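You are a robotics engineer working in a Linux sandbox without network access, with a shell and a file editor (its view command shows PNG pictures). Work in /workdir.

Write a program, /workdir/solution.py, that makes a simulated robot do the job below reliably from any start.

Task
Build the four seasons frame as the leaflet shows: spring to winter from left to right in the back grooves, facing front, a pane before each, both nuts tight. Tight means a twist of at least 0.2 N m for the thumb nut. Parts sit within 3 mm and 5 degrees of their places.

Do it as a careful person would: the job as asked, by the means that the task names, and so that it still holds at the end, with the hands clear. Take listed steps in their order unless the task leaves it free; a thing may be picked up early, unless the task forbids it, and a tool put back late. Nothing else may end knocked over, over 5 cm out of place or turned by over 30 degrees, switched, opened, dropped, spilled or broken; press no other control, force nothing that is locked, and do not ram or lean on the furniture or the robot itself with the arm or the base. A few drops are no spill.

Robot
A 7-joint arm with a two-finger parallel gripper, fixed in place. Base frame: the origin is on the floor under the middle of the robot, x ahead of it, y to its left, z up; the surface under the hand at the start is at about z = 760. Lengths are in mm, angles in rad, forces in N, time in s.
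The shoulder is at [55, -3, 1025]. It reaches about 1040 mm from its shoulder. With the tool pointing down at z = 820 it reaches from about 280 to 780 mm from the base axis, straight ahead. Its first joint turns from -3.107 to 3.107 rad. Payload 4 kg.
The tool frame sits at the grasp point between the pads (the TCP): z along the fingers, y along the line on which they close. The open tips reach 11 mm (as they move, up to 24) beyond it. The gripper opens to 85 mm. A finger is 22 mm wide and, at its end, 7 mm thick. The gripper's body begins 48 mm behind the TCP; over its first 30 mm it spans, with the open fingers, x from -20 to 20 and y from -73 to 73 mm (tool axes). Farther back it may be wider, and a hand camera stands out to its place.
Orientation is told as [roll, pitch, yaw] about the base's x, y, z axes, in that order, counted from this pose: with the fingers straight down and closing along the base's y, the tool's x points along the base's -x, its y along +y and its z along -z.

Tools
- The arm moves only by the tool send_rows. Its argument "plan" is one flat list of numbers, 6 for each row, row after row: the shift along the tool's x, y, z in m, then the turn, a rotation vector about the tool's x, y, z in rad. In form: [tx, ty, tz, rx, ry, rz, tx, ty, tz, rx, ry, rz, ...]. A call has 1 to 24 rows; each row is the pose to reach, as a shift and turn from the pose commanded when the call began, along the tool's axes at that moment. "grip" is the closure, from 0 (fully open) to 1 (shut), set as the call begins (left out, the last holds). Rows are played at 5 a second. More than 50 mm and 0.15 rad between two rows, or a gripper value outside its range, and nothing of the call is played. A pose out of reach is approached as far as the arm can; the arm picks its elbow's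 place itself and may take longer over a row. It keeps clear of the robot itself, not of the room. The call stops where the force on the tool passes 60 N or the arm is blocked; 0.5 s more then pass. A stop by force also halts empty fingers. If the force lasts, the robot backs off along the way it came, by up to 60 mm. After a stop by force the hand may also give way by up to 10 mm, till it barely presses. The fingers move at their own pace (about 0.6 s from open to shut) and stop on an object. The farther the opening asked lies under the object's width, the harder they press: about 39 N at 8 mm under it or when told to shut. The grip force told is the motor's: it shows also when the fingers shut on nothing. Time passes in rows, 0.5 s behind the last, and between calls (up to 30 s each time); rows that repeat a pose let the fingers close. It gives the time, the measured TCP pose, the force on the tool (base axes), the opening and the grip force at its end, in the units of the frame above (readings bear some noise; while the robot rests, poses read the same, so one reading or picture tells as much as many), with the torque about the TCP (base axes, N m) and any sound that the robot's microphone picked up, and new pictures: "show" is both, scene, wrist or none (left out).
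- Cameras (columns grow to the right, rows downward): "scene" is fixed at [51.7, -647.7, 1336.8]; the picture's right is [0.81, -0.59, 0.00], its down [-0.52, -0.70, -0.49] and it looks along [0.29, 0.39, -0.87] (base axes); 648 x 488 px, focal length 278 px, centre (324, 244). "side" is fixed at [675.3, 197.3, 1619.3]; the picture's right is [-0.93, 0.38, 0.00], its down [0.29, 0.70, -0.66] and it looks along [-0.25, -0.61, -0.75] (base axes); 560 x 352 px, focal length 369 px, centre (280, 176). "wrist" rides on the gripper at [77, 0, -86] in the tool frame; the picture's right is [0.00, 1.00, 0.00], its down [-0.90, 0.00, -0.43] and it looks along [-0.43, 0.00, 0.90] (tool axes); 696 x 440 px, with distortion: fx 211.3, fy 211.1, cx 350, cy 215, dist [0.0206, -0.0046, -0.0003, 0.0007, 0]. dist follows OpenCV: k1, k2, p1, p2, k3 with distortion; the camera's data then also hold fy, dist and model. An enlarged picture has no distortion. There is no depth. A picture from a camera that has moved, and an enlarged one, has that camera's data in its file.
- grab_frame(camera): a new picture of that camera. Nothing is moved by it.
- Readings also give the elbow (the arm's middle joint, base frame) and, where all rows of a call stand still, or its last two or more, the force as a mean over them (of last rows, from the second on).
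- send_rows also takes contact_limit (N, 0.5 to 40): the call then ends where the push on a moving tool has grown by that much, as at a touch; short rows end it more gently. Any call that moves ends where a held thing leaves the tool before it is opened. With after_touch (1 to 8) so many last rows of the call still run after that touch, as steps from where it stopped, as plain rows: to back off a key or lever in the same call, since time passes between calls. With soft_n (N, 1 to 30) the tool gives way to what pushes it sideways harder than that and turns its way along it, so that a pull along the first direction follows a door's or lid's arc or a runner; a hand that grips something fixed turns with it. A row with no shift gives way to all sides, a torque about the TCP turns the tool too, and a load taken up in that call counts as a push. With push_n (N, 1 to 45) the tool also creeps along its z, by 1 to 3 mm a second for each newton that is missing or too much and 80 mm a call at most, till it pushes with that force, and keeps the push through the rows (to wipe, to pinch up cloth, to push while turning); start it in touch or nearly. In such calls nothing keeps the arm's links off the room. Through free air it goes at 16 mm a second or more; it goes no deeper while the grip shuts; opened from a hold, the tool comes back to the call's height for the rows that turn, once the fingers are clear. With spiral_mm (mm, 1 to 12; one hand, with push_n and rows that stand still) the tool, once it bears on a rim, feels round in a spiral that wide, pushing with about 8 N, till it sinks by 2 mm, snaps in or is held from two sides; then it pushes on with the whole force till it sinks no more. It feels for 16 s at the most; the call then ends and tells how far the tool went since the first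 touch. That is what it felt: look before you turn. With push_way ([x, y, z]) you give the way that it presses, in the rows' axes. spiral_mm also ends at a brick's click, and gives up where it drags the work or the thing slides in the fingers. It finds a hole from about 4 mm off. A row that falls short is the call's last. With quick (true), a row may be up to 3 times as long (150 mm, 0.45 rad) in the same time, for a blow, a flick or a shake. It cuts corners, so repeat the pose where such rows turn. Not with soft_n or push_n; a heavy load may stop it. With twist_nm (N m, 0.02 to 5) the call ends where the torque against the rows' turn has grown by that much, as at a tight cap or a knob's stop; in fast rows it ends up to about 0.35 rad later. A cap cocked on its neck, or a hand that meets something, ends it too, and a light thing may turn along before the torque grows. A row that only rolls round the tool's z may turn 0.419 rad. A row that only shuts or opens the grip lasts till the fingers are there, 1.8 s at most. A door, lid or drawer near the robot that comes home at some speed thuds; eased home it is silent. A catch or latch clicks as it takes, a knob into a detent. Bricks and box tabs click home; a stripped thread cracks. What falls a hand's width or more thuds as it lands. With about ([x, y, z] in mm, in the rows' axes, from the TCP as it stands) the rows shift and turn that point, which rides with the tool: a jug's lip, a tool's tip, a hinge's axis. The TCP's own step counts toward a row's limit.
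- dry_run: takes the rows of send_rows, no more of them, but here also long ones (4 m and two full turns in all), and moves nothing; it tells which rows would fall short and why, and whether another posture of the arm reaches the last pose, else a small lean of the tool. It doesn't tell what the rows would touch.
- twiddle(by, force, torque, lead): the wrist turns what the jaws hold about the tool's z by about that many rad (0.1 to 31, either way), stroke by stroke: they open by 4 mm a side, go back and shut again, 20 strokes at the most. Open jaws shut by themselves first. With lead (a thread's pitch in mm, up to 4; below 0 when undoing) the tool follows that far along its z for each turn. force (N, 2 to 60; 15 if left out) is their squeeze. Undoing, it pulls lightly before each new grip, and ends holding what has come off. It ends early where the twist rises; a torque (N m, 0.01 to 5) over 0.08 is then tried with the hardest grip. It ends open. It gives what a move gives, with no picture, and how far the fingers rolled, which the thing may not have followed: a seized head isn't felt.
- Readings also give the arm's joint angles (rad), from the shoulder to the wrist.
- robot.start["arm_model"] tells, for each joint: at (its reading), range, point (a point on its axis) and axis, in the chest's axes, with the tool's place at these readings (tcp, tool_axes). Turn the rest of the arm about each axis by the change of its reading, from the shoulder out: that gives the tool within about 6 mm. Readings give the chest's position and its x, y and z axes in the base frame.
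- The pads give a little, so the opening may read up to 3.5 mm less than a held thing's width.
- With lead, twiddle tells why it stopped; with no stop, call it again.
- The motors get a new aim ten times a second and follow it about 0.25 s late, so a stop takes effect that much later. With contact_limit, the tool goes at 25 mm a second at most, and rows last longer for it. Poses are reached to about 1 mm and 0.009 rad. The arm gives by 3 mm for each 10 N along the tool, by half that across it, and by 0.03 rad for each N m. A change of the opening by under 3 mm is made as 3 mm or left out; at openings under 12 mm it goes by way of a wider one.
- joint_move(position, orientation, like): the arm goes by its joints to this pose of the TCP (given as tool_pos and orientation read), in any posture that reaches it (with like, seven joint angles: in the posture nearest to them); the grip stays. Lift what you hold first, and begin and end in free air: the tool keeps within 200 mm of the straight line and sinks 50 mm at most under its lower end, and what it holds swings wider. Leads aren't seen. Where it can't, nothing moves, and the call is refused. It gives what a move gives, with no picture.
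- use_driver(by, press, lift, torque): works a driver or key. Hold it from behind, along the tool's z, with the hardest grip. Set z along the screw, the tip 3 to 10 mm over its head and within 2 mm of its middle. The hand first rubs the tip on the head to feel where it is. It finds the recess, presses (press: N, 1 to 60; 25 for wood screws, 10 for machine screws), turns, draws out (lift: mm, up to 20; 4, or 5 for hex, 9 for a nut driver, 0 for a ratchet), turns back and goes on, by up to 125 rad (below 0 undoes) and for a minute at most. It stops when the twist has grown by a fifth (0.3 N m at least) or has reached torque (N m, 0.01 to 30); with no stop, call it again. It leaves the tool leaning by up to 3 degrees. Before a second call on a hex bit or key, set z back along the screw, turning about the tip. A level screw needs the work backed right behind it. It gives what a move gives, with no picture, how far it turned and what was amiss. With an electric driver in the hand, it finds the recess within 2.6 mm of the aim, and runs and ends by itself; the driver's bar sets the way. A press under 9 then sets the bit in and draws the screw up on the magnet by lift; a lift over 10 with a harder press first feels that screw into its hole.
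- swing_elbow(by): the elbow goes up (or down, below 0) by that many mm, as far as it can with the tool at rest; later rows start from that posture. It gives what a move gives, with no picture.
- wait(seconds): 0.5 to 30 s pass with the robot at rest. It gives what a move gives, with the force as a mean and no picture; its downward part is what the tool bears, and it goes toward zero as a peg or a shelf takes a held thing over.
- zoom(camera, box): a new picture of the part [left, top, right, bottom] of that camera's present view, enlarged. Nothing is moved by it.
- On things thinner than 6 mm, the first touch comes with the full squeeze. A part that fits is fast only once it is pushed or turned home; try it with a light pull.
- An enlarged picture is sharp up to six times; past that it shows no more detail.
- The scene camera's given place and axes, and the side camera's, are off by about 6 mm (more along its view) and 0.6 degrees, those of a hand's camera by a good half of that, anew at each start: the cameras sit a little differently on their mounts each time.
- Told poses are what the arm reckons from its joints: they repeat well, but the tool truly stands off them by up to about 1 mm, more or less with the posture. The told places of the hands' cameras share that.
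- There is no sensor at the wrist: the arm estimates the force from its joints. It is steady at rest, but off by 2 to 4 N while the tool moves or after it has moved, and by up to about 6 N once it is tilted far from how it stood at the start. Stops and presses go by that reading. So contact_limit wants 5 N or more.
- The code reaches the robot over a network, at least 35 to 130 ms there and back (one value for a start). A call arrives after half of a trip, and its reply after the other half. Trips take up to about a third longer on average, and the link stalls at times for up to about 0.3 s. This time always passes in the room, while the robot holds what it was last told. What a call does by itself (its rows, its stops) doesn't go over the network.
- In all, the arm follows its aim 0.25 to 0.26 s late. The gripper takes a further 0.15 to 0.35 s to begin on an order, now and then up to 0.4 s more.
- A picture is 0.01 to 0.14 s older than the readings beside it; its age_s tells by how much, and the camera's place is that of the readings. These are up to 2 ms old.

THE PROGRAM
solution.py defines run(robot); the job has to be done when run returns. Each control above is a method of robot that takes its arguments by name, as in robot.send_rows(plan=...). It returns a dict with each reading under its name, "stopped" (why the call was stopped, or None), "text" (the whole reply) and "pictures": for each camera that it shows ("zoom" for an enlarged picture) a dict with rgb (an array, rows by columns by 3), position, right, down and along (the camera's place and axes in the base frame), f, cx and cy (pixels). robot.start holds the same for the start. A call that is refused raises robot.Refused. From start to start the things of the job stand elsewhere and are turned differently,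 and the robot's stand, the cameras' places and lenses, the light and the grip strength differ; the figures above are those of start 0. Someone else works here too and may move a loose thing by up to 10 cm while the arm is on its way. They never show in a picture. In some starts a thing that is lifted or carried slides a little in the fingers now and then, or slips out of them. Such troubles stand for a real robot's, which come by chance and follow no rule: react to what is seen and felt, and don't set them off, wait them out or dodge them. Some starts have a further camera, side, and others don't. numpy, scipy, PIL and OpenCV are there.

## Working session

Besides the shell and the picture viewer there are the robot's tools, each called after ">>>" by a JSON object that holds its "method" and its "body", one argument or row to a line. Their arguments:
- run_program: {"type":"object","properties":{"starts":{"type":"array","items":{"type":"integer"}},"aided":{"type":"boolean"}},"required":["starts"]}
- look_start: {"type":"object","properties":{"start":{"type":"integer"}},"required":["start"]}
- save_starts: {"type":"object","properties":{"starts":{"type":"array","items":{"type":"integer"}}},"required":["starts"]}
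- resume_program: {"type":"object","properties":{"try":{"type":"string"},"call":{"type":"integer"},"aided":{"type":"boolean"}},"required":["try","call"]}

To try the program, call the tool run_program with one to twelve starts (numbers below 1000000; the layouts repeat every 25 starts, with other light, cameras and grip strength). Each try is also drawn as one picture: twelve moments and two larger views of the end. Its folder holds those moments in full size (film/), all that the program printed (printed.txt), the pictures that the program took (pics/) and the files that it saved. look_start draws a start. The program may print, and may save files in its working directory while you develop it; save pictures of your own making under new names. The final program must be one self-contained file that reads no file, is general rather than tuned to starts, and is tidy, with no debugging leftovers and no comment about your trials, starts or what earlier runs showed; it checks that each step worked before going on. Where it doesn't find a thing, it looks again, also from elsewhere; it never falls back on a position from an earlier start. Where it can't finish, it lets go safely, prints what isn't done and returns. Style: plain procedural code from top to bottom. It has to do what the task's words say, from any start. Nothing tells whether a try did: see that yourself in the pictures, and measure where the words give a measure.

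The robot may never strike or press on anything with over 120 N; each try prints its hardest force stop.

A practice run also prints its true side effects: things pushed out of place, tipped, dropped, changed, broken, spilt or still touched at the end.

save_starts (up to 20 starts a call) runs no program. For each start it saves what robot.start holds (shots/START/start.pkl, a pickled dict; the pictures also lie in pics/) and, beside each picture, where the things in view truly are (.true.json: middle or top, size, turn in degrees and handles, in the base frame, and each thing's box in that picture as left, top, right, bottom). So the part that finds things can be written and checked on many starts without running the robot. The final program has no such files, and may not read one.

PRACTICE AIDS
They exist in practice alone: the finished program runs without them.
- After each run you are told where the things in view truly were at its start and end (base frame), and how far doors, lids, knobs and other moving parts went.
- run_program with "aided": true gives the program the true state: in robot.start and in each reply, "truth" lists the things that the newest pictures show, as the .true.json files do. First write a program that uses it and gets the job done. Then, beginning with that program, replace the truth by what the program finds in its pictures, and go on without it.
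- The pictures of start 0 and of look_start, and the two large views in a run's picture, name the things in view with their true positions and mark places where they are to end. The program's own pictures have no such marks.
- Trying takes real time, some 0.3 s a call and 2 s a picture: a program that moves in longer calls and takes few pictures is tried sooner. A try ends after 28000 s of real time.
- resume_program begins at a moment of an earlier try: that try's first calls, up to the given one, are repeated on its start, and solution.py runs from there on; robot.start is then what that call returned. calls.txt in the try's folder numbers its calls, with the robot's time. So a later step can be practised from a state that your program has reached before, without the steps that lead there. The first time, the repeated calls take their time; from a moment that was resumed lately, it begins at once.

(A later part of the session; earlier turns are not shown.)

```bash
cd /workdir && cat dev/p3_find.py
```

```text
# ---------------------------------------------------------------- finding the things

def top_view(view, height, cell, half_size):
    """The view's features redrawn on a level plane below its camera, and that map's corner."""
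    corner = view["frame"][:2, 3] - half_size
    steps = np.arange(0, 2 * half_size, cell)
    points = np.stack(np.broadcast_arrays(corner[0] + steps, corner[1] + steps[:, None], height), axis=-1)
    seen = in_sight(view, points, [])
    return sample(view["features"], project(view, points)), seen, corner


def rectangles(view, height, length, width, tint, cell=3.0, half_size=660.0, count=4):
    """The likeliest poses of a level rectangle of this size, judged by the contrast along its sides.

    tint weighs brightness, redness and yellowness so that the rectangle stands out from its ground.
    """
    chart, seen, corner = top_view(view, height, cell, half_size)
    seen = cv2.erode(seen.astype(np.uint8), np.ones((7, 7), np.uint8))
    chart = cv2.GaussianBlur(chart @ np.array(tint, np.float32), (0, 0), 1.2)
    slope_y, slope_x = (np.gradient(chart, axis=a) * seen for a in (0, 1))
    size = len(chart)
    spans = (int(round(length / cell / 2)), int(round(width / cell / 2)))
    candidates = []
    for angle in np.radians(np.arange(0, 180, 2)):
        warp = cv2.getRotationMatrix2D((size / 2, size / 2), np.degrees(angle), 1)
        cos, sin = float(np.cos(angle)), float(np.sin(angle))
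        score = 0
        for axis, slope in enumerate((cos * slope_x + sin * slope_y, cos * slope_y - sin * slope_x)):
            window = (1, spans[1]) if axis == 0 else (spans[0], 1)
            side = cv2.blur(cv2.warpAffine(slope / (np.abs(slope) + 0.04), warp, (size, size)), window)
            for sign in (-1, 1):
                for along in (-spans[1 - axis] // 2, spans[1 - axis] // 2):
                    score = score + sign * np.roll(side, (sign * spans[axis], along), (1 - axis, axis))
        peaks = (score == cv2.dilate(score, np.ones((15, 15), np.uint8))) & (score > max(2.0, 0.7 * score.max()))
        for row, column in np.argwhere(peaks):
            spot = corner + cell * cv2.invertAffineTransform(warp) @ (column, row, 1)
            candidates.append((score[row, column], pose((*spot, height), rot_z(angle))))
    chosen = []
    for _, frame in sorted(candidates, key=lambda c: -c[0]):
        if len(chosen) < count and all(np.linalg.norm(frame[:2, 3] - f[:2, 3]) > width / 2 for f in chosen):
            chosen.append(frame)
    return chosen


def assembly(job, name, without=None):
    """The model of the base or of a board with the parts that are on it now."""
    parts = [p for p in job["parts"] if p is not without]
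    if name == "base":
        return combined((BASE, np.eye(4)), *[(p["model"], p["seat"]) for p in parts if p["state"] == "built"])
    return combined((ASSEMBLIES[name], np.eye(4)),
                    *[(p["model"], p["place"]) for p in parts if p["board"] == name and p["state"] == "stored"])


def known_boxes(job, without=None):
    """The boxes of the table, and of the base and the boards with all that is on them."""
    table = (job["base"], np.array([(-700, 700), (-175, 600), (-BASE_HEIGHT - 40, -BASE_HEIGHT)]))
    return [table] + [box for name in ASSEMBLIES for box in placed_boxes(assembly(job, name, without), job[name])]


def survey_pose(direction, radius=450.0, height=420.0):
    """A high pose from which the hand's camera looks straight down."""
    return tool_pose((radius * np.cos(direction), radius * np.sin(direction), TABLE_Z + height), direction, 0.44)


def find_assembly(job, name, view):
    """The pose of the base or of a board in a survey view, or None."""
    shape = assembly(job, name)
    height = TABLE_Z + (BASE_HEIGHT if name == "base" else BOARD_HEIGHT)
    length, width = 2 * shape["edges"][:4, 0, :2].max(0)
    best = {"quality": 0.0}
    guesses = rectangles(view, height, length, width, (0, -0.5, -0.5) if name == "base" else (-1, 0, 0))
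    for guess in ([job[name]] if name in job else []) + guesses:
        close = look(job, corners(shape, guess))
        for frame in (guess, turned_round(guess)):
            found = fit([close], shape, frame, (6, 6, 3, 0.004, 0.004, 0.025))
            if found["count"] > 30 and found["quality"] > best["quality"]:
                best = found
        if best["quality"] > (0.33 if name in job else 0.4):
            return levelled(best["frame"], height)
    return None


def survey(job):
    """Finds the base and the boards that are missing, from above and if need be from several places."""
    missing = job["missing"]
    for direction, radius in ((-0.75, 450), (-0.35, 480), (-1.15, 480), (-0.75, 350), (0.05, 450), (-1.5, 450)):
        travel(job, survey_pose(direction, radius), grip=0.0)
        view = look(job)
        for name in list(missing):
            frame = find_assembly(job, name, view)
            if frame is not None:
                reversed_ = name in job and frame[:2, 0] @ job[name][:2, 0] < 0
                job[name] = turned_round(frame) if reversed_ else frame
                missing.remove(name)
        if not missing:
            return
    raise Setback("the %s was not found" % " and the ".join(missing))


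def sight_assembly(job, name, views, spread, others=()):
    """Measures the base or a board anew in some views. Tells whether it is still about where it was."""
    found = fit(views, assembly(job, name), job[name], spread, others)
    if found["quality"] > 0.3 and found["quality"] * found["count"] > 6:
        job[name] = levelled(found["frame"], job[name][2, 3])
        return True
    return False


def gone(job, name):
    """Notes that the base or a board has to be sought anew, and gives the setback to raise."""
    job["missing"] = [name]
    return Setback("the %s is not where it was" % name)


def calibrate(job):
    """Views the base from several sides, and works out its pose and how the hand's camera truly sits."""
    base = job["base"]
    sightings = []
    for spot, turn, pitch in (((0, 0, 230), 1.57, 0.0), ((0, 0, 175), 3.0, 0.0), ((0, -60, 190), 1.57, -0.35),
                              ((-70, 0, 160), 0.0, 0.0), ((40, 0, 175), -0.9, 0.0), ((-30, 0, 260), 0.0, 0.3),
                              ((60, 0, 170), 0.0, -0.3)):
        azimuth = heading(job["base"]) + turn
        glide(job, [tool_pose(apply(base, spot), azimuth, pitch)])
        view = look(job, corners(BASE, base))
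        found = fit([view], BASE, base, (5, 5, 3, 0.008, 0.008, 0.015))
        if found["quality"] > 0.35:
            sightings.append((view, found))
    if len(sightings) < 5:
        raise Setback("the base was not seen well enough")

    def misses(x):
        parts = [x / (3, 3, 3, 0.006, 0.006, 0.006, 10, 10, 0.5, 0.001, 0.001, 0.1)]
        for view, found in sightings:
            pieces = found["pieces"]
            seen = project(dict(view, frame=shifted(view["frame"], x[:6])), apply(shifted(base, x[6:]), pieces["points"]))
            miss = ((seen - found["matches"]) * pieces["normal"]).sum(1) / pieces["scale"]
            parts.append(miss * np.sqrt(found["support"]) / 0.5)
        return np.concatenate(parts)

    x = least_squares(misses, np.zeros(12), loss="soft_l1", x_scale="jac").x
    job["correction"] = shifted(job["correction"], x[:6])
    job["base"] = levelled(shifted(base, x[6:]), base[2, 3])


def patch_colour(view, frame, xs, zs):
    """The median colour of a patch on a picture's face."""
    grid = np.stack(np.broadcast_arrays(np.array(xs, float), -1.5, np.array(zs, float)[:, None]), axis=-1)
    return np.median(sample(view["rgb"], project(view, apply(frame, grid))).reshape(-1, 3), axis=0) + 1.0


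def face_print(view, frame, boxes):
    """The colours on a grid over a picture's face, and which of them the view shows."""
    points = apply(frame, [(x, -1.6, z) for x in range(-26, 27, 2) for z in range(24, 85, 2)])
    seen = in_sight(view, points, list(boxes) + placed_boxes(PLATE, frame))
    return sample(view["features"], project(view, points)), seen


def likeness(part, views, frame, boxes):
    """How well, up to 1, the views show a picture's face with the picture in this pose."""
    best = 0.0
    for view in views:
        colours, seen = face_print(view, frame, boxes)
        if seen.mean() > 0.4:
            first, second = (c[seen] - c[seen].mean(0) for c in (colours, part["print"]))
            best = max(best, np.sum(first * second) / (np.linalg.norm(first) * np.linalg.norm(second) + 1e-6))
    return best


def read_seasons(job):
    """Looks at the pictures from their front, names each by the colour of its tree and gives it its seat."""
    pictures = [p for p in job["parts"] if p["name"] == "picture"]
    shape = assembly(job, "plate board")
    for board in (job["plate board"], turned_round(job["plate board"])):
        travel(job, camera_pose(job, apply(board, (48, -170, 330)), heading(job["base"])))
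        board = fit([look(job, corners(shape, board))], shape, board, (6, 6, 3, 0.002, 0.002, 0.012))["frame"]
        frames = [board @ p["place"] for p in pictures]
        view = look(job, np.concatenate([corners(PLATE, f) for f in frames]))
        trees = np.log([patch_colour(view, f, range(-13, 14), range(48, 71))
                        / patch_colour(view, f, (-26, -25, -24, 24, 25, 26), range(45, 81)) for f in frames])
        gaps = trees[:, None] - np.log(list(SEASONS.values()))
        gaps = np.linalg.norm(gaps - 0.7 * gaps.mean(2, keepdims=True), axis=2)
        rows, columns = linear_sum_assignment(gaps)
        debug('season gaps', gaps.round(2).tolist())
        if gaps[rows, columns].mean() < 0.3:
            job["plate board"] = levelled(board, job["plate board"][2, 3])
            for picture, frame, column in zip(pictures, frames, columns):
                picture.update(season=list(SEASONS)[column], seat=pose((BAYS[column], GROOVE_Y, 0)))
                picture["print"] = face_print(view, frame, [])[0]
            return
    raise Setback("the pictures could not be told apart")


def sight_stored(job, part):
    """Looks at a part on its board from close by and tells its pose."""
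    name = part["board"]
    frame = facing_out(job[name] @ part["place"]) if part["name"] == "rail" else job[name] @ part["place"]
    eye = np.r_[apply(frame, (50, -45, 0))[:2], TABLE_Z + 270]
    travel(job, camera_pose(job, eye, heading(frame)), grip=closure(50))
    view = look(job, corners(part["model"], frame), 30)
    place = inv(job[name]) @ frame
    if not sight_assembly(job, name, [view], (4, 4, 2, 0.002, 0.002, 0.012)):
        raise gone(job, name)
    part.update({"state": "loose", "last seen": job[name] @ place})
    found = fit([view], part["model"], part["last seen"], (0.7, 0.5, 0.4, 0.015, 0.004, 0.01), known_boxes(job))
    return found["frame"] if found["quality"] > 0.3 else find_loose(job, part)


def facing_out(frame):
    """The pose, turned round if need be, so that its x axis leads away from the robot."""
    return frame if frame[:2, 0] @ frame[:2, 3] > 0 else turned_round(frame)


def post_end_for_end(views, frame, boxes):
    """A post's pose with its tenon at the right end. Only its short edges tell the ends apart."""
    short = dict(POST, edges=POST["edges"][np.linalg.norm(POST["edges"][:, 1] - POST["edges"][:, 0], axis=1) < 50])
    fits = [fit(views, short, frame @ twin @ pose((0, 0, shift)), (0.3, 0.3, 3, 0.003, 0.003, 0.01), boxes)
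            for twin in POST["twins"][::2] for shift in (-TENON, 0, TENON)]
    debug('ends', [(round(f["quality"], 2), f["count"]) for f in fits])
    return max(fits, key=lambda f: evidence(f) * (corners(POST, f["frame"])[:, 2].min() > TABLE_Z - 4))["frame"]


def twin_of(part, views, frame, boxes):
    """Among the poses that look alike in outline, the one that a part most likely has."""
    frames = [frame @ twin for twin in part["model"]["twins"]]
    if part["name"] == "post":
        return post_end_for_end(views, frame, boxes)
    if part["name"] != "picture":
        return max(frames, key=lambda f: f[2, 2])
    scores = [likeness(part, views, f, boxes) for f in frames]
    debug('likeness', np.round(scores, 2))
    if max(scores) > 0.5:
        return frames[np.argmax(scores)]
    eye = np.mean([view["frame"][:3, 3] for view in views], axis=0)
    hidden = [f for f in frames if apply(inv(f), eye)[1] > -70]
    last = part["last seen"]
    return min(hidden, key=lambda f: np.linalg.norm((f - last)[:2, 3]) + f[2, 3] - 20 * f[:3, 1] @ last[:3, 1])


def resting(shape, frame, boxes):
    """The nearest pose in which a part touches the table, base or board close under it without sinking in."""
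    slabs = [box for box in boxes if np.ptp(box[1], axis=1)[:2].min() > 60]
    spread = np.array([1, 1, 1, 0.03, 0.03, 0.03])
    points, middle = bulk_points(shape), pose(shape["bulk"].mean(1))
    up = frame[2, :3]
    slant = np.cross(np.round(up), up)
    if np.linalg.norm(slant) < 0.05 and np.abs(up).max() > 0.99:
        frame = frame @ middle @ pose(axes=rot(slant)) @ inv(middle)

    def misses(step):
        gaps = box_gaps(apply(shifted(frame, step * spread), points), slabs)
        return np.r_[step, 3 * np.minimum(gaps, 0), 3 * np.clip(gaps.min(), 0, 4)]

    return shifted(frame, least_squares(misses, np.zeros(6), max_nfev=30).x * spread)


def is_vacant(job, part, frame):
    """Whether a part can have this pose: it does not run through known things, nor is it where one of its like is."""
    shape = part["model"]
    middle, ends = shape["bulk"].mean(1), list(product(*shape["bulk"]))
    for other in job["parts"]:
        if other["model"] is shape and other["state"] != "loose":
            built = other["state"] == "built"
            known = job["base"] @ other["seat"] if built else job[other["board"]] @ other["place"]
            if cdist(apply(frame, ends), apply(known, ends)).min(1).max() < (5 if built else 14):
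                return False
    inside = apply(frame, middle + 0.3 * (bulk_points(shape) - middle))
    return np.mean(box_gaps(inside, known_boxes(job)[1:]) < 0) < 0.3


def empty_slots(job, part):
    """The poses that a part would have in each empty mortise, groove or holder that it fits."""
    alike = [p for p in job["parts"] if p["model"] is part["model"]]
    return ([job["base"] @ p["seat"] for p in alike if p["state"] != "built"]
            + [job[p["board"]] @ p["place"] for p in alike if p["state"] != "stored"])


def sight_loose(job, part, guesses):
    """Looks closely where a loose part is thought to be and tells its pose, or None if it isn't there."""
    shape = part["model"]
    zone = np.concatenate([corners(shape, guesses[0] @ twin) for twin in shape["twins"]])
    height = max(290, zone[:, 2].max() - TABLE_Z + 170)
    views = look_around(job, zone, ((-60, -70), (-60, 70), (60, 0)), height, 0.2)
    boxes = known_boxes(job)
    sizes = np.ptp(shape["bulk"], axis=1)
    spread = np.r_[np.maximum(3, sizes / 45), np.where(sizes == sizes.max(), 0.08, 3 / sizes.max())]
    twins = shape["twins"][::2] if part["name"] == "post" else shape["twins"][:1]
    fits = [fit(views, shape, guess @ twin, share * spread, boxes)
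            for guess, twin, share in product(guesses, twins, (1, 0.25))]
    fits = [f for f in fits if is_vacant(job, part, f["frame"])]
    if not fits:
        return None
    found = fit(views, shape, max(fits, key=evidence)["frame"], spread / 3, boxes)
    if found["quality"] < 0.37 or found["count"] < 30:
        return None
    return resting(shape, twin_of(part, views, found["frame"], boxes), boxes)


def search_around(job, part, spot):
    """Looks for a loose part round a spot, first widely and then closely where it seems to be. Tells its pose or None."""
    shape = part["model"]
    zone = np.r_[spot[:2], TABLE_Z + 20] + [(x, y, 0) for x in (-130, 130) for y in (-130, 130)]
    views = look_around(job, zone, ((-120, -110), (-120, 110), (10, 0)), 350, 0.44)
    for name in ASSEMBLIES:
        sight_assembly(job, name, views, (4, 4, 1, 0.002, 0.002, 0.012))
    boxes = known_boxes(job)
    guesses = [g for g in search_views(views, shape, boxes) + empty_slots(job, part) if is_vacant(job, part, g)]
    fits = sorted((fit(views, shape, g, (1, 1, 1, 0.015, 0.015, 0.015), boxes) for g in guesses), key=evidence)
    debug('ranked', [(f["frame"][:3, 3].round().tolist(), round(float(f["quality"]), 2), f["count"]) for f in fits[::-1][:5]])
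    guesses = [f["frame"] for f in fits[::-1] if f["quality"] > 0.25]
    for _ in range(2):
        if not guesses:
            break
        middles = carried(guesses, shape["bulk"].mean(1)[None])[:, 0]
        near = np.linalg.norm(middles - middles[0], axis=1) < 40
        frame = sight_loose(job, part, np.array(guesses)[near][:4])
        if frame is not None:
            return frame
        guesses = list(np.array(guesses)[~near])
    return None


def find_loose(job, part):
    """The pose of a part that is out of its place: it is sought where it was last, then all over the work."""
    frame = sight_loose(job, part, [part["last seen"]]) if part.pop("set down", False) else None
    spots = [part["last seen"][:3, 3]] + [apply(job["base"], (x, y, 0)) for y in (-40, 130) for x in (0, -270, 270)]
    while frame is None:
        if not spots:
            raise Setback("a %s was not found" % part["name"])
        frame = search_around(job, part, spots.pop(0))
    part["last seen"] = frame
    debug('found', part['name'], truth_in(job, part, frame))
    return frame


def brass_spots(view, height, cell=1.5, half_size=390.0):
    """Places of nut-sized spots that are yellower or shine brighter than all round them, the clearest first."""
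    chart, seen, corner = top_view(view, height, cell, half_size)
    shifts = [(round(22 / cell * np.sin(a)), round(22 / cell * np.cos(a))) for a in np.arange(12) * np.pi / 6]
    score = 0
    for tint in ((0, 0.3, 1), (0.5, 0, -0.5)):
        level = cv2.GaussianBlur(chart @ np.array(tint, np.float32), (0, 0), 4.5 / cell)
        ring = np.sort([np.roll(level, shift, (0, 1)) for shift in shifts], axis=0)[-3]
        score = np.maximum(score, cv2.GaussianBlur(level - ring, (0, 0), 3 / cell) * seen)
    peaks = np.argwhere((score == cv2.dilate(score, np.ones((21, 21), np.uint8))) & (score > 0.12))
    peaks = sorted(peaks, key=lambda p: -score[tuple(p)])[:6]
    debug('spots', [((corner + cell * p[::-1]).round().tolist(), round(float(score[tuple(p)]), 2)) for p in peaks])
    return [np.r_[corner + cell * p[::-1], height] for p in peaks]


def match_nut(views, centre, slack):
    """The pose of a nut with its middle within about slack of centre, or None. It may lie either way up or lean."""
    def matches(turns, give):
        for turn in turns:
            guess = pose(centre, rot(turn)) @ pose((0, 0, NUT_HEIGHT / 2))
            found = fit(views, NUT, guess, (slack, slack, slack, give, give, 0))
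            found = fit(views, NUT, found["frame"], (1, 1, 1, give / 2, give / 2, 0))
            if found["count"] > 24 and (give < 0.1 or 0.35 < lean(found["frame"]) < 1.8):
                yield found["quality"] + 0.1 * (give < 0.1), found["frame"]

    found = list(matches([(0, 0, 0), (np.pi, 0, 0)], 0.005))
    debug('flat', [(round(float(q), 2), f[2, 3].round(1).item()) for q, f in found])
    if max([quality for quality, _ in found] + [0]) < 0.65:
        found += matches([tilt * rot_z(k * np.pi / 4)[0] for tilt in (0.55, 0.95, 1.45) for k in range(8)], 0.2)
    quality, frame = max(found + [(0.42, None)], key=lambda pair: pair[0])
    return frame


def nut_middle(frame):
    return apply(frame, (0, 0, -NUT_HEIGHT / 2))


def around(point, radius):
    return point + radius * np.r_[np.eye(3), -np.eye(3)]


def sight_nut(job, centre):
    """Looks at a nut from two sides and tells its pose, or None if there is none."""
    height = max(265, centre[2] - TABLE_Z + 170)
    return match_nut(look_around(job, around(centre, 22), ((35, -60), (35, 60)), height, 0.0), centre, 3)


def nut_spots(job, view):
    """Where the middles of loose nuts may be: on the table, a board, the base or the rail."""
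    boxes, eye = known_boxes(job), view["frame"][:3, 3]
    studs = apply(job["base"], [(x, 0, 0) for x in (-STUD_X, STUD_X)])
    spots = []
    for spot in brass_spots(view, TABLE_Z + 13):
        for height in (NUT_TOP + BASE_HEIGHT - 3, BASE_HEIGHT + 9, 13):
            centre = eye + (spot - eye) * (eye[2] - TABLE_Z - height) / (eye[2] - spot[2])
            if box_gaps(centre - (0, 0, 13), boxes) < 1 and in_sight(view, centre, boxes):
                if cdist([centre[:2]], studs[:, :2]).min() > 12:
                    spots.append(centre)
                break
    return spots


def find_nut(job):
    """The pose of a loose nut, and the places of other spots that may be nuts."""
    eyes = [apply(job["post board"], spot) for spot in ((-20, -60, 330), (-80, -20, 400), (-20, 60, 400))]
    eyes += [apply(job["base"], (x, y, 380)) for x, y in ((80, -90), (80, 90), (-150, -90), (-150, 90), (420, -60))]
    for eye in eyes:
        travel(job, camera_pose(job, eye, np.arctan2(eye[1], eye[0]), 0.3), grip=0.0)
        spots = nut_spots(job, look(job))
        for centre in spots:
            frame = match_nut([look(job, around(centre, 25))], centre, 3)
            if frame is not None:
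                frame = sight_nut(job, nut_middle(frame))
                if frame is not None:
                    return frame, [s for s in spots if s is not centre]
                break
    raise Setback("a thumb nut was not found")
```

```bash
cd /workdir && cat dev/p1_vision.py dev/hook.py dev/dbg.py dev/lg.py dev/off.py
```

```text
# ---------------------------------------------------------------- geometry

def rot(vector):
    return Rotation.from_rotvec(vector).as_matrix()


def rot_z(angle):
    return rot([0.0, 0.0, angle])


def pose(position=(0, 0, 0), axes=np.eye(3)):
    """A 4 x 4 pose from a position and a matrix whose columns are the axes."""
    matrix = np.eye(4)
    matrix[:3, :3] = axes
    matrix[:3, 3] = position
    return matrix


def shifted(frame, step):
    """The frame after a shift and a turn (six numbers) along its own axes."""
    return frame @ pose(step[:3], rot(step[3:]))


def apply(frame, points):
    return np.asarray(points, float) @ frame[:3, :3].T + frame[:3, 3]


def difference(start, end):
    """The shift and turn, along the axes of start, that lead to end."""
    step = inv(start) @ end
    return np.r_[step[:3, 3], Rotation.from_matrix(step[:3, :3]).as_rotvec()]


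def heading(frame):
    return np.arctan2(frame[1, 0], frame[0, 0])


def lean(frame):
    return np.arccos(np.clip(frame[2, 2], -1, 1))


def turned_round(frame):
    return frame @ pose(axes=rot_z(np.pi))


def levelled(frame, height):
    return pose((*frame[:2, 3], height), rot_z(heading(frame)))


QUARTER_TURN = pose(axes=rot_z(np.pi / 2))


# ---------------------------------------------------------------- part models
# A model holds the edges that show in pictures and the boxes that hide things.

def outline(corners):
    return [(corners[i - 1], corners[i]) for i in range(len(corners))]


def rectangle(x0, x1, y0, y1, z):
    return outline([(x0, y0, z), (x1, y0, z), (x1, y1, z), (x0, y1, z)])


def circle(x, y, z, radius, sides=16):
    angles = np.arange(sides) * 2 * np.pi / sides
    return outline([(x + radius * np.cos(a), y + radius * np.sin(a), z) for a in angles])


def uprights(xs, ys, z0, z1):
    return [((x, y, z0), (x, y, z1)) for x in xs for y in ys]


def box_edges(x0, x1, y0, y1, z0, z1):
    return (rectangle(x0, x1, y0, y1, z0) + rectangle(x0, x1, y0, y1, z1)
            + uprights((x0, x1), (y0, y1), z0, z1))


def model(edges, boxes):
    return {"edges": np.array(edges, float).reshape(-1, 2, 3),
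            "boxes": [(np.eye(4), np.array(b, float).reshape(3, 2)) for b in boxes]}


def placed_boxes(part, frame):
    return [(frame @ own, np.array(limits)) for own, limits in part["boxes"]]


def combined(*placed):
    """One model from several (model, pose) pairs."""
    return {"edges": np.concatenate([apply(f, m["edges"]) for m, f in placed]),
            "boxes": [b for m, f in placed for b in placed_boxes(m, f)]}


def ribs(core, tip, z0, z1):
    """Edges and boxes of the three ribs that form the two grooves on a post's side."""
    edges = uprights([tip], (-12, 12), z0, z1) + uprights([tip], (-6.9, -2.7, 2.7, 6.9), z0, z1 - 4)
    boxes = []
    for y0, y1, top0, top1 in ((-12, -6.9, -12, -8.4), (-2.7, 2.7, -1.2, 1.2), (6.9, 12, 8.4, 12)):
        edges += [((tip, y0, z0), (tip, y1, z0)), ((tip, top0, z1), (tip, top1, z1))]
        boxes.append((min(core, tip), max(core, tip), y0, y1, z0, z1 - 1))
    return edges, boxes


def with_grips(shape, bulk, *grips):
    """Adds what is needed to find and handle a loose part.

    bulk is its main box, and its twins are the half turns that leave that box where it is. Each grip tells an axis
    to close along, the width there, points to grip at, and how far at least the fingertips have to pass them.
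    """
    limits = np.array(bulk, float).reshape(3, 2)
    middle = pose(limits.mean(1))
    twins = [middle @ np.diag([x, y, x * y, 1]) @ inv(middle) for x, y in ((1, 1), (-1, -1), (1, -1), (-1, 1))]
    return dict(shape, bulk=limits, twins=twins, grips=grips)


def post_model():
    """Origin: the middle of the tenon's end; z up the post and y through its two grooved sides."""
    edges = rectangle(-3, 3, -8, 8, 0) + uprights((-3, 3), (-8, 8), 0, TENON)
    boxes = [(-3, 3, -8, 8, 0, TENON), (-3, 3, -12, 12, TENON, POST_LENGTH)]
    for side in (-1, 1):
        more_edges, more_boxes = ribs(3 * side, 7 * side, TENON, POST_LENGTH)
        edges += more_edges + [((-7, 12 * side, z), (7, 12 * side, z)) for z in (TENON, POST_LENGTH)]
        boxes += more_boxes
    points = [(0, 0, z) for z in (36, 58, 74, 88)]
    return with_grips(combined((model(edges, boxes), QUARTER_TURN)), (-12, 12, -7, 7, TENON, POST_LENGTH),
                      (0, 24, points, -2), (1, 14, points, -2))


def base_model():
    """Origin: the middle of the top face; x to the right and y to the back."""
    edges = rectangle(-144.9, 144.9, -BASE_HALF_WIDTH, BASE_HALF_WIDTH, 0)
    boxes = [(-145, 145, -BASE_HALF_WIDTH, BASE_HALF_WIDTH, -20, 0)]
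    for x in MORTISES:
        edges += rectangle(x - 3.4, x + 3.4, -8.4, 8.4, 0)
    for side in (-1, 1):
        tip, core, back = (side * (2 * PITCH + d) for d in (-7, -3, 9))
        more_edges, more_boxes = ribs(core, tip, 0, POST_TOP)
        edges += more_edges + uprights([back], (-12, 12), 0, POST_TOP)
        for z in (0, POST_TOP):
            edges += [((tip, y, z), (back, y, z)) for y in (-12, 12)] + [((back, -12, z), (back, 12, z))]
        stud = side * STUD_X
        boxes += more_boxes + [(min(core, back), max(core, back), -12, 12, 0, POST_TOP),
                               (stud - 3.5, stud + 3.5, -3.5, 3.5, POST_TOP, STUD_TOP)]
    return model(edges, boxes)


def plate_model():
    """A picture or a pane. Origin: the middle of its lower edge; a picture faces along -y."""
    size = (-PLATE_WIDTH / 2, PLATE_WIDTH / 2, -1.5, 1.5, 0, PLATE_HEIGHT)
    return with_grips(model(box_edges(*size), [size]), size,
                      (0, PLATE_WIDTH, [(0, 0, z) for z in (14, 28, 43, 58, 72)], 1.5),
                      (1, 3, [(x, 0, z) for x in (-14, 0, 14) for z in (14, 72)], 0))


def rail_model():
    """Origin: the middle of its underside."""
    size = (-RAIL_LENGTH / 2, RAIL_LENGTH / 2, -RAIL_WIDTH / 2, RAIL_WIDTH / 2, 0, RAIL_HEIGHT)
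    holes = [e for x in (-STUD_X, STUD_X) for z in (0, RAIL_HEIGHT) for e in circle(x, 0, z, 4.0, 12)]
    points = [(x, 0, RAIL_HEIGHT / 2) for x in range(-90, 91, 30)]
    return with_grips(model(box_edges(*size) + holes, [size]), size,
                      (1, RAIL_WIDTH, points, 3.5), (2, RAIL_HEIGHT, points, 0))


def nut_model():
    """Origin: the middle of its top face."""
    edges = [edge for z, radius, sides in ((0, 3.9, 12), (0, NUT_RADIUS + 0.1, 24), (-WHEEL_HEIGHT, NUT_RADIUS + 0.1, 24),
                                           (-NUT_HEIGHT, 7, 12), (-NUT_HEIGHT, 3.9, 12))
             for edge in circle(0, 0, z, radius, sides)]
    strip = model([], [(-0.96 * NUT_RADIUS, 0.96 * NUT_RADIUS, -3.3, 3.3, -WHEEL_HEIGHT, 0)])
    return combined((model(edges, []), np.eye(4)), *[(strip, pose(axes=rot_z(k * np.pi / 6))) for k in range(6)])


def post_board_model():
    """Origin: the middle of its top face."""
    sockets = [(-63, -47, y - 13, y + 13, 0, 16) for y in (-30, 38, 106)]
    rests = [(31, 79, y - 5, y + 5, 0, 8) for y in (-90, 90)]
    return model(rectangle(-100, 100, -150, 150, 0), sockets + rests + [(-100, 100, -150, 150, -BOARD_HEIGHT, 0)])


def plate_board_model():
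    """Origin: the middle of its top face."""
    holders = [(x - 33.7, x + 33.7, y - 7, y + 7, 0, HOLDER_HEIGHT) for x in (-48, 48) for y in (-100, -34, 32, 98)]
    return model(rectangle(-100, 100, -140, 140, 0) + [e for h in holders for e in rectangle(*h[:4], HOLDER_HEIGHT)],
                 holders + [(-100, 100, -140, 140, -BOARD_HEIGHT, 0)])


BASE, POST, PLATE, RAIL, NUT = base_model(), post_model(), plate_model(), rail_model(), nut_model()
ASSEMBLIES = {"base": BASE, "post board": post_board_model(), "plate board": plate_board_model()}


def kit_parts():
    """The loose parts in the leaflet's order, each with its place on its board and its seat in the frame."""
    def part(name, shape, board, place, seat):
        return {"name": name, "model": shape, "board": board, "place": place, "seat": seat, "state": "stored",
                "tried": [], "dragged": []}

    rows = (-100, -34, 32, 98)
    parts = [part("post", POST, "post board", pose((-55, y, 2)) @ QUARTER_TURN, pose((x, 0, -TENON)) @ QUARTER_TURN)
             for y, x in zip((-30, 38, 106), MORTISES)]
    parts += [part("picture", PLATE, "plate board", pose((48, y, 0)), None) for y in rows]
    parts += [part("pane", PLATE, "plate board", pose((-48, y, 0)), pose((x, -GROOVE_Y, 0)))
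              for y, x in zip(rows, BAYS[::-1])]
    parts.append(part("rail", RAIL, "post board", pose((55, 0, 8)) @ QUARTER_TURN, pose((0, 0, POST_TOP))))
    return parts + [part("nut", NUT, None, None, pose((x, 0, NUT_TOP))) for x in (STUD_X, -STUD_X)]


def bulk_points(shape):
    """A grid of points that fills a part's main box."""
    return np.array(list(product(*[np.linspace(low, high, 2 + int((high - low) / 10)) for low, high in shape["bulk"]])))


def hand_boxes(tool, width):
    """Boxes that hold the fingers and the gripper's body at this opening."""
    half = width / 2
    tip = fingertip(width) + 1.5
    boxes = [(-40, 40, -75, 75, -120, -52)]
    for inner, outer, depth, z0, z1 in ((0.3, 9, 12.5, tip - 41, tip), (3, 17, 12.5, tip - 41, tip - 8),
                                        (3, 30, 16, -60, tip - 30), (3, 65, 21, -60, tip - 44)):
        boxes += [(-depth, depth, half + inner, half + outer, z0, z1),
                  (-depth, depth, -half - outer, -half - inner, z0, z1)]
    return placed_boxes(model([], boxes), tool)


def hand_balls(width):
    """Balls (x, y, z, radius in the tool's frame) that fill the hand at this opening, its camera and the wrist."""
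    half, tip = width / 2, fingertip(width)
    finger = [(x, half + y, tip, 0) for x in (-11, 0, 11) for y in (0, 7)]
    finger += [(x, half + 3.6, tip - z, 3.6) for x in (-7.4, 0, 7.4) for z in (5, 12)]
    finger += [(x, half + y, tip - z, 7) for x in (-6.5, 6.5) for y, z in ((7, 21), (10, 32), (18, 42))]
    finger += [(x, y, z, 9) for x in (-6, 6) for y, z in np.linspace((half + 23, tip - 51), (60, -76), 4)]
    finger += [(0, half / 2 + 8, tip - 68, 20), (78, 15, -96, 20), (78, 45, -96, 20)]
    trunk = [(0, 0, -100, 43), (50, 0, -120, 25)] + [(0, 0, -z, 54) for z in range(155, 340, 45)]
    return np.r_[finger, np.array(finger) * (1, -1, 1, 1), trunk]


def carried(frames, points):
    """Where the same points lie for each of many poses."""
    frames = np.asarray(frames)
    return points @ frames[:, :3, :3].transpose(0, 2, 1) + frames[:, None, :3, 3]


def box_gaps(points, boxes):
    """The distance from each point to the nearest box; negative inside one."""
    columns = np.ascontiguousarray(points.reshape(-1, 3).T)
    gaps = np.full(columns.shape[1], np.inf)
    for frame, limits in boxes:
        back = pose(-limits.mean(1)) @ inv(frame)
        outside = np.abs(back[:3, :3] @ columns + back[:3, 3:]) - np.ptp(limits, axis=1)[:, None] / 2
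        gaps = np.minimum(gaps, np.linalg.norm(np.maximum(outside, 0), axis=0) + np.minimum(outside.max(0), 0))
    return gaps.reshape(points.shape[:-1])


def hand_gaps(tools, width, boxes):
    """For each tool pose, the distance from each of the hand's balls to the nearest box."""
    balls = hand_balls(width)
    return box_gaps(carried(tools, balls[:, :3]), boxes) - balls[:, 3]


def fingertip(width):
    """How far the fingertips reach beyond the TCP at this opening."""
    return float(np.interp(width, (0, 15, 30, 45, 60, 72, 85), (24.3, 24.2, 23.4, 21.7, 19, 15.8, 11)))


# ---------------------------------------------------------------- fitting models to pictures

def make_view(picture, frame, boxes=()):
    """A picture ready for measuring; frame is its camera's pose (right, down, along)."""
    level = np.log(picture["rgb"].astype(np.float32) + 12)
    features = np.dstack([level.mean(2), 2 * (level[..., 0] - level[..., 1]),
                          2 * (level[..., 1] - level[..., 2])])
    return {"rgb": picture["rgb"], "features": features, "frame": frame, "f": picture["f"],
            "centre": np.array([picture["cx"], picture["cy"]]) - 0.5, "boxes": list(boxes)}


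def project(view, points):
    local = apply(inv(view["frame"]), points)
    return view["f"] * local[..., :2] / np.maximum(local[..., 2:], 1.0) + view["centre"]


def in_sight(view, points, boxes, margin=3):
    """Which points lie inside the picture with no box between them and the camera."""
    pixels = project(view, points)
    size = np.array(view["rgb"].shape[1::-1])
    seen = np.all((pixels > margin) & (pixels < size - 1 - margin), axis=-1)
    seen &= apply(inv(view["frame"]), points)[..., 2] > 20
    for frame, limits in list(boxes) + view["boxes"]:
        back = inv(frame)
        eye = apply(back, view["frame"][:3, 3])
        ray = apply(back, points) - eye + 1e-9
        near, far = (limits[:, 0] + 0.15 - eye) / ray, (limits[:, 1] - 0.15 - eye) / ray
        enter, leave = np.minimum(near, far).max(-1), np.maximum(near, far).min(-1)
        seen &= ~((enter < leave) & (enter < 1) & (leave > 0))
    return seen


def sample(image, pixels):
    """The image's values at an array of pixel positions."""
    flat = pixels.reshape(-1, 2).astype(np.float32)
    padded = np.resize(flat, (-(-len(flat) // 1024), 1024, 2))
    values = cv2.remap(image, padded[..., 0], padded[..., 1], cv2.INTER_LINEAR,
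                       borderMode=cv2.BORDER_REPLICATE)
    return values.reshape(-1, *image.shape[2:])[:len(flat)].reshape(*pixels.shape[:-1], *image.shape[2:])


def edge_pieces(view, part, frame, others, reach):
    """Cuts the visible edges into pieces and reads the picture's contrast across each."""
    edges = part["edges"]
    ends = project(view, apply(frame, edges))
    counts = np.clip(np.ceil(np.linalg.norm(ends[:, 1] - ends[:, 0], axis=1) / 22), 1, 24).astype(int)
    owner = np.repeat(np.arange(len(edges)), counts)
    middle = np.concatenate([(np.arange(n) + 0.5) / n for n in counts])
    shares = middle[:, None] + np.linspace(-0.4, 0.4, 7) / counts[owner, None]
    points = edges[owner, :1] + shares[..., None] * (edges[owner, 1:] - edges[owner, :1])
    world = apply(frame, points)
    pixels = project(view, world)
    along = pixels[:, -1] - pixels[:, 0]
    length = np.linalg.norm(along, axis=1)
    keep = in_sight(view, world[:, ::3], placed_boxes(part, frame) + list(others)).all(1) & (length > 2)
    if not keep.any():
        return None
    points, pixels, along, length = points[keep, 3], pixels[keep], along[keep], length[keep]
    normal = np.c_[-along[:, 1], along[:, 0]] / length[:, None]
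    offsets = np.arange(-reach, reach + 1)
    strips = sample(view["features"], pixels[:, :, None] + offsets[:, None] * normal[:, None, None])
    slope = gaussian_filter1d(strips.mean(1), 1.0, axis=1, order=1)
    moves = [project(view, apply(shifted(frame, step), points)) for step in np.eye(6) * 1e-3]
    jacobian = np.stack([((m - pixels[:, 3]) * normal).sum(1) * 1e3 for m in moves], axis=1)
    scale = view["f"] / apply(inv(view["frame"]) @ frame, points)[:, 2]
    return {"points": points, "pixels": pixels[:, 3], "normal": normal, "jacobian": jacobian,
            "contrast": np.linalg.norm(slope, axis=2), "scale": scale, "edge": owner[keep],
            "weight": np.clip(length / 12, 0.3, 1.0)}


def gather_pieces(views, part, frame, others, reach):
    found = [(i, edge_pieces(view, part, frame, others, reach)) for i, view in enumerate(views)]
    found = [dict(p, view=np.full(len(p["edge"]), i)) for i, p in found if p is not None]
    if not found:
        return None
    pieces = {key: np.concatenate([p[key] for p in found]) for key in found[0]}
    contrast = pieces["contrast"]
    left, right = np.roll(contrast, 1, axis=1), np.roll(contrast, -1, axis=1)
    peak = (contrast >= left) & (contrast > right)
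    peak[:, [0, -1]] = False
    excess = np.maximum(contrast - 1.5 * np.median(contrast, axis=1, keepdims=True), 0)
    pieces["strength"] = peak * excess / (excess + 0.03) * pieces["weight"][:, None]
    pieces["offset"] = (np.arange(-reach, reach + 1)
                        + peak * 0.5 * (right - left) / np.maximum(2 * contrast - left - right, 1e-6))
    return pieces


def settle(pieces, step, prior, spread, widths):
    """Pulls a pose step onto the nearest edges, within ever narrower bands (pixels)."""
    rows = np.arange(len(pieces["edge"]))
    jacobian = pieces["jacobian"]
    noise = np.maximum(0.5, 0.15 * pieces["scale"])
    for width in widths:
        band = np.maximum(width, 1.6 * noise)
        miss = pieces["offset"] - (jacobian @ step)[:, None]
        support = pieces["strength"] * np.exp(-0.5 * (miss / band[:, None]) ** 2)
        best = support.argmax(1)
        support, offset = support[rows, best], pieces["offset"][rows, best]
        weight = support / band ** 2
        information = jacobian.T @ (weight[:, None] * jacobian) + np.diag(spread ** -2.0)
        step = np.linalg.solve(information, jacobian.T @ (weight * offset) + prior / spread ** 2)
    return step, support, offset, information


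def fit(views, part, guess, spread, others=()):
    """The part's pose that matches the pictures best.

    spread tells how far the guess may be off along and about the part's axes.
    The result's quality is the share of the visible edges that the pictures show.
    """
    spread = np.maximum(np.array(spread, float), 1e-5)
    nothing = {"frame": guess, "quality": 0.0, "count": 0}
    pieces = gather_pieces(views, part, guess, others, 4)
    if pieces is None:
        return nothing
    travel = np.linalg.norm(pieces["jacobian"] * spread, axis=1)
    reach = int(np.clip(3 * np.percentile(travel, 90) + 6, 8, 150))
    pieces = gather_pieces(views, part, guess, others, reach)
    blur = max(1.0, np.median(travel) / 7)
    landscape = grey_dilation(pieces["strength"], structure=np.zeros((1, 2 * int(blur) + 1)))
    landscape = gaussian_filter1d(landscape, blur, axis=1)
    trials = np.random.default_rng(0).normal(size=(6000, 6)) * 1.2
    trials[0] = 0
    columns = np.clip(np.rint((trials * spread) @ pieces["jacobian"].T).astype(int) + reach, 0, 2 * reach)
    scores = landscape[np.arange(len(landscape)), columns].sum(1)
    best_score, best_step = -np.inf, None
    for index in np.r_[0, np.argsort(-scores)[:24]]:
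        step, support, _, _ = settle(pieces, trials[index] * spread, np.zeros(6), spread,
                                     blur * np.array([2, 1.5, 1, 0.7, 0.4, 0, 0]))
        score = support.sum() - 0.01 * len(support) * np.sum((step / spread) ** 2) / 2
        if score > best_score:
            best_score, best_step = score, step
    frame = shifted(guess, best_step)
    for _ in range(2):
        pieces = gather_pieces(views, part, frame, others, 10)
        if pieces is None:
            return nothing
        step, support, offset, information = settle(pieces, np.zeros(6), difference(frame, guess),
                                                    spread, (2, 1.5, 1, 0))
        frame = shifted(frame, step)
    return {"frame": frame, "quality": support.sum() / pieces["weight"].sum(), "count": len(support),
            "doubt": np.sqrt(np.diag(inv(information))), "support": support, "pieces": pieces,
            "matches": pieces["pixels"] + offset[:, None] * pieces["normal"]}


def evidence(found):
    """How strongly the pictures speak for a fit, to compare it with others."""
    return found["quality"] ** 3 * found["count"]


# ---- development hooks
import pickle, sys, time, builtins
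_log = open('log.txt', 'w', buffering=1)
def print(*a):
    if str(a[0]).startswith(('Setback', '!')): a = a + ('[%d]' % _C[0].n,)
    builtins.print(*a, file=_log)
    if str(a[0]).startswith(('SETBACK', 'Setback', 'Stopped', 'In doubt', '!', 'Not', 'The')): builtins.print(*a)
def truth_nut(job, stud):
    T = job['robot'].grab_frame(camera='wrist').get('truth') or []
    return [(t['centre'], t['yaw']) for t in T if t['name'] == 'thumb nut' and np.linalg.norm(np.array(t['centre']) - stud[:3, 3]) < 20]
np.set_printoptions(suppress=True, linewidth=200)
_C = []; _fit = fit; _n = [0]; _LOG = []
def fit(views, part, guess, spread, others=()):
    r = _fit(views, part, guess, spread, others)
    _n[0] += 1
    who = sys._getframe(1).f_code.co_name
    if who in ('match_nut', '<genexpr>'):
        _n[0] -= 1
        return r
    return report(who, views, part, guess, spread, others, r)
_match_nut = match_nut
def match_nut(views, centre, slack):
    t = time.process_time()
    r = _match_nut(views, centre, slack)
    _n[0] += 1
    report('match_nut %.1fs %s' % (time.process_time() - t, r is not None), views, NUT, pose(centre), slack, (), _fit(views, NUT, pose(centre) if r is None else r, [.01]*3+[0]*3))
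    return r
def report(who, views, part, guess, spread, others, r):
    print('  fit%03d %s q=%.2f n=%d' % (_n[0], who, r['quality'], r['count']), r['frame'][:3, 3].round(1), 'yaw %.1f lean %.1f' % (np.degrees(heading(r['frame'])), np.degrees(lean(r['frame']))), 'd', (difference(guess, r['frame'])*[1,1,1,57.3,57.3,57.3]).round(1))
    for i, v in enumerate(views):
        cv2.imwrite('fit%03d_%d.jpg' % (_n[0], i), draw(v, part, r, i)[..., ::-1], [cv2.IMWRITE_JPEG_QUALITY, 85])
    pickle.dump(dict(views=[dict({k: x for k, x in v.items() if k not in ('features', 'rgb')}, png=cv2.imencode('.png', v['rgb'])[1]) for v in views], part=part, guess=guess, spread=spread, others=others, frame=r['frame']), open('fit%03d.pkl' % _n[0], 'wb'))
    return r
_note = note
def note(job, reply):
    job['reply'] = reply
    for line in reply['text'].split('\n'):
        if not line.startswith(('time', 'tool_pos', 'orient', 'ft_f', 'mean f', 'wrist_t', 'width', 'grasp_f', 'joint', 'elbow', 'chest')):
            print('  [%.0f s, call %d] %s' % (reply['time'], getattr(job['robot'], 'n', 0), line[:140]))
    return _note(job, reply)
def trace(job, tag, frame=None):
    print('  %s t=%.0f' % (tag, job['reply']['time']), '' if frame is None else (difference(np.eye(4), frame)*[1,1,1,57.3,57.3,57.3]).round(1), 'F', job['reply']['ft_force'], 'w', job['width'])
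class Counted:
    def __init__(self, robot, n=0):
        _C[:] = [self]; self._r = robot; self.n = n; self.start = robot.start; self.Refused = robot.Refused; self.last = robot.start
    def __getattr__(self, name):
        f = getattr(self._r, name)
        def g(**k):
            self.last = f(**k)
            self.n += 1
            return self.last
        return g
def checkpoint(job):
    n = job['robot'].n
    lens = dict(job['lens'], rgb=job['lens']['rgb'].shape)
    pickle.dump(dict({k: v for k, v in job.items() if k not in ('robot', 'reply')}, lens=lens, n=n, fits=_n[0]), open('state_%d.pkl' % n, 'wb'))
    print('== checkpoint call', n, 't', job['reply']['time'], ''.join(p['state'][0] for p in job['parts']))
def truth_in(job, part, frame):
    T = job['robot'].last.get('truth')
    if not T: return None
    T = T['things'] if isinstance(T, dict) else T
    c = apply(frame, part['model']['boxes'][-1][1].mean(1)); T = [t for t in T if 'board' not in t['name']] or T
    if part['name'] == 'post': c = apply(frame, (0, 0, 51))
    if part['name'] == 'nut': c = nut_middle(frame)
    t = min(T, key=lambda t: np.linalg.norm(np.array(t['centre']) - c))
    return t['name'], (frame[:3, :3].T @ (np.array(t['centre']) - c)).round(1), t['yaw'], t['tilt']
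_run = run
def run(robot):
    if 'RESUME' in globals():
        import base64
        job = pickle.loads(base64.b64decode(RESUME))
        job['robot'] = Counted(robot, job['n']); _n[0] = job['fits']
        job['lens']['rgb'] = np.zeros(job['lens']['rgb'], np.uint8)
        job['reply'] = robot.start
        return guarded(globals().get('experiment', build), job, job['robot'])
    c = Counted(robot)
    return guarded(_run, c, c)
def guarded(f, arg, c):
    try:
        f(arg)
        print('ALL DONE')
    except Setback as e:
        import traceback
        print('SETBACK at call', c.n, e, [fr.name for fr in traceback.extract_tb(e.__traceback__)])
        for cam in ('wrist', 'scene'):
            r = c.grab_frame(camera=cam)
def debug(*a):
    print('  #', *a)
def draw(view, part, res, i=0, guess=None):
    im=view['rgb'].copy()
    if 'pieces' not in res: return im
    p=res['pieces']; m=p['view']==i
    uv=project(view,apply(res['frame'],p['points'][m])); n=p['normal'][m]; s=res['support'][m]/p['weight'][m]
    for u,nn,ss in zip(uv,n,s):
        t=np.array([nn[1],-nn[0]])*4
        cv2.line(im,tuple(np.rint((u-t)*16).astype(int)),tuple(np.rint((u+t)*16).astype(int)),(0,255,0) if ss>.3 else (255,0,0),1,cv2.LINE_AA,4)
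    return im
def told(pic):
    A=np.array([pic['right'],pic['down'],pic['along']],float).T
    return pose(pic['position'],Rotation.from_matrix(A).as_matrix())
def edge_resid(views,part,res):
    p=res['pieces']; out={}
    for k in range(len(p['edge'])):
        if res['support'][k]<.15: continue
        v=views[p['view'][k]]
        r=(res['matches'][k]-project(v,apply(res['frame'],p['points'][k])))@p['normal'][k]
        out.setdefault(p['edge'][k],[]).append((r,p['jacobian'][k,:3]))
    for e,l in sorted(out.items()):
        J=np.array([x[1] for x in l]); r=np.array([x[0] for x in l])
        d=np.linalg.solve(J.T@J+np.eye(3)*.5,J.T@r)
        print(part['edges'][e].round(1).tolist(),len(l),d.round(2))
import sys,re,glob
run,s,a,b=sys.argv[1],sys.argv[2],int(sys.argv[3]),int(sys.argv[4])
L=open(glob.glob('/workdir/runs/%s_start%s/log.txt'%(run,s))[0]).read().split('\n')
call=0; buf=[]; out=[]
for l in L:
    buf.append(l)
    m=re.match(r'== checkpoint call (\d+)',l)
    if m or l is L[-1]:
        c=int(m[1]) if m else 99999
        if a<c and call<b: out+=buf
        buf=[]; call=c
prev=None
for i,l in enumerate(out):
    if 'as much as was asked' in l or '# plan' in l or re.search(r'call \d+\] *$',l): continue
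    m=re.match(r'\s+fit\d+ (\S+)',l)
    if m and m[1] in('sight_assembly','<listcomp>','find_assembly') and len(sys.argv)<6: continue
    l=re.sub(r'\[ +','[',l); l=re.sub(r' +',' ',l).replace('. ',' ').replace('.]',']').replace('-0 ','0 ')
    print(l[:170])
import sys,pickle,glob,time
sys.path.insert(0,'/workdir/dev')
src=''.join(open('/workdir/dev/'+f).read() for f in ('p0_head.py','p1_vision.py','p1b_search.py','p2_motion.py','p3_find.py','p4_take.py','p5_job.py','dbg.py'))
exec(src)
from mont import mont
np.set_printoptions(suppress=True,linewidth=200)
def debug(*a): print('  #',*a)
def load(run,n):
    d=pickle.load(open(glob.glob('/workdir/runs/%s*/fit%03d.pkl'%(run,n))[0],'rb'))
    vs=[]
    for v in d['views']:
        rgb=cv2.imdecode(v['png'],1)
        w=make_view(dict(rgb=rgb,f=v['f'],cx=v['centre'][0]+.5,cy=v['centre'][1]+.5),v['frame'],v['boxes']); vs.append(w)
    d['views']=vs
    return d
def load_pic(path):
    import json
    j=json.load(open(path[:-4]+'.json')); j['rgb']=cv2.imread(path)[...,::-1].copy()
    return make_view(j,picture_frame(j))
```

```bash
cd /workdir && ls runs | grep 023; for s in 0 12; do echo == $s; grep -E '^# flat|^# nut |^! holds|Setback' runs/023_start$s/log.txt | cut -c1-170 | head -50; done
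```

```text
023_start0
023_start1
023_start103
023_start104
023_start107
023_start108
023_start12
023_start13
023_start19
023_start2
023_start3
023_start6
== 0
! holds a nut, tilt 0 t 219.4 [135]
! holds a nut, tilt 1 t 271.9 [168]
! holds a nut, tilt 1 t 300.4 [184]
! holds a nut, tilt 0 t 322.3 [200]
! holds a nut, tilt 0 t 343.6 [216]
Setback: the fingers did not get round a thumb nut [230]
Setback: the fingers did not get round a thumb nut [243]
! holds a nut, tilt 1 t 404.0 [259]
! holds a nut, tilt 0 t 470.2 [295]
! holds a nut, tilt 180 t 524.3 [328]
== 12
! holds a nut, tilt 0 t 179.9 [118]
! holds a nut, tilt 0 t 228.6 [151]
Setback: a nut slipped out of the fingers [152]
! holds a nut, tilt 0 t 255.1 [168]
! holds a nut, tilt 0 t 275.2 [184]
! holds a nut, tilt 179 t 338.0 [217]
! holds a nut, tilt 179 t 400.2 [250]
Setback: a nut slipped out of the fingers [278]
! holds a nut, tilt 0 t 480.6 [297]
! holds a nut, tilt 0 t 502.2 [313]
! holds a nut, tilt 0 t 557.5 [347]
```

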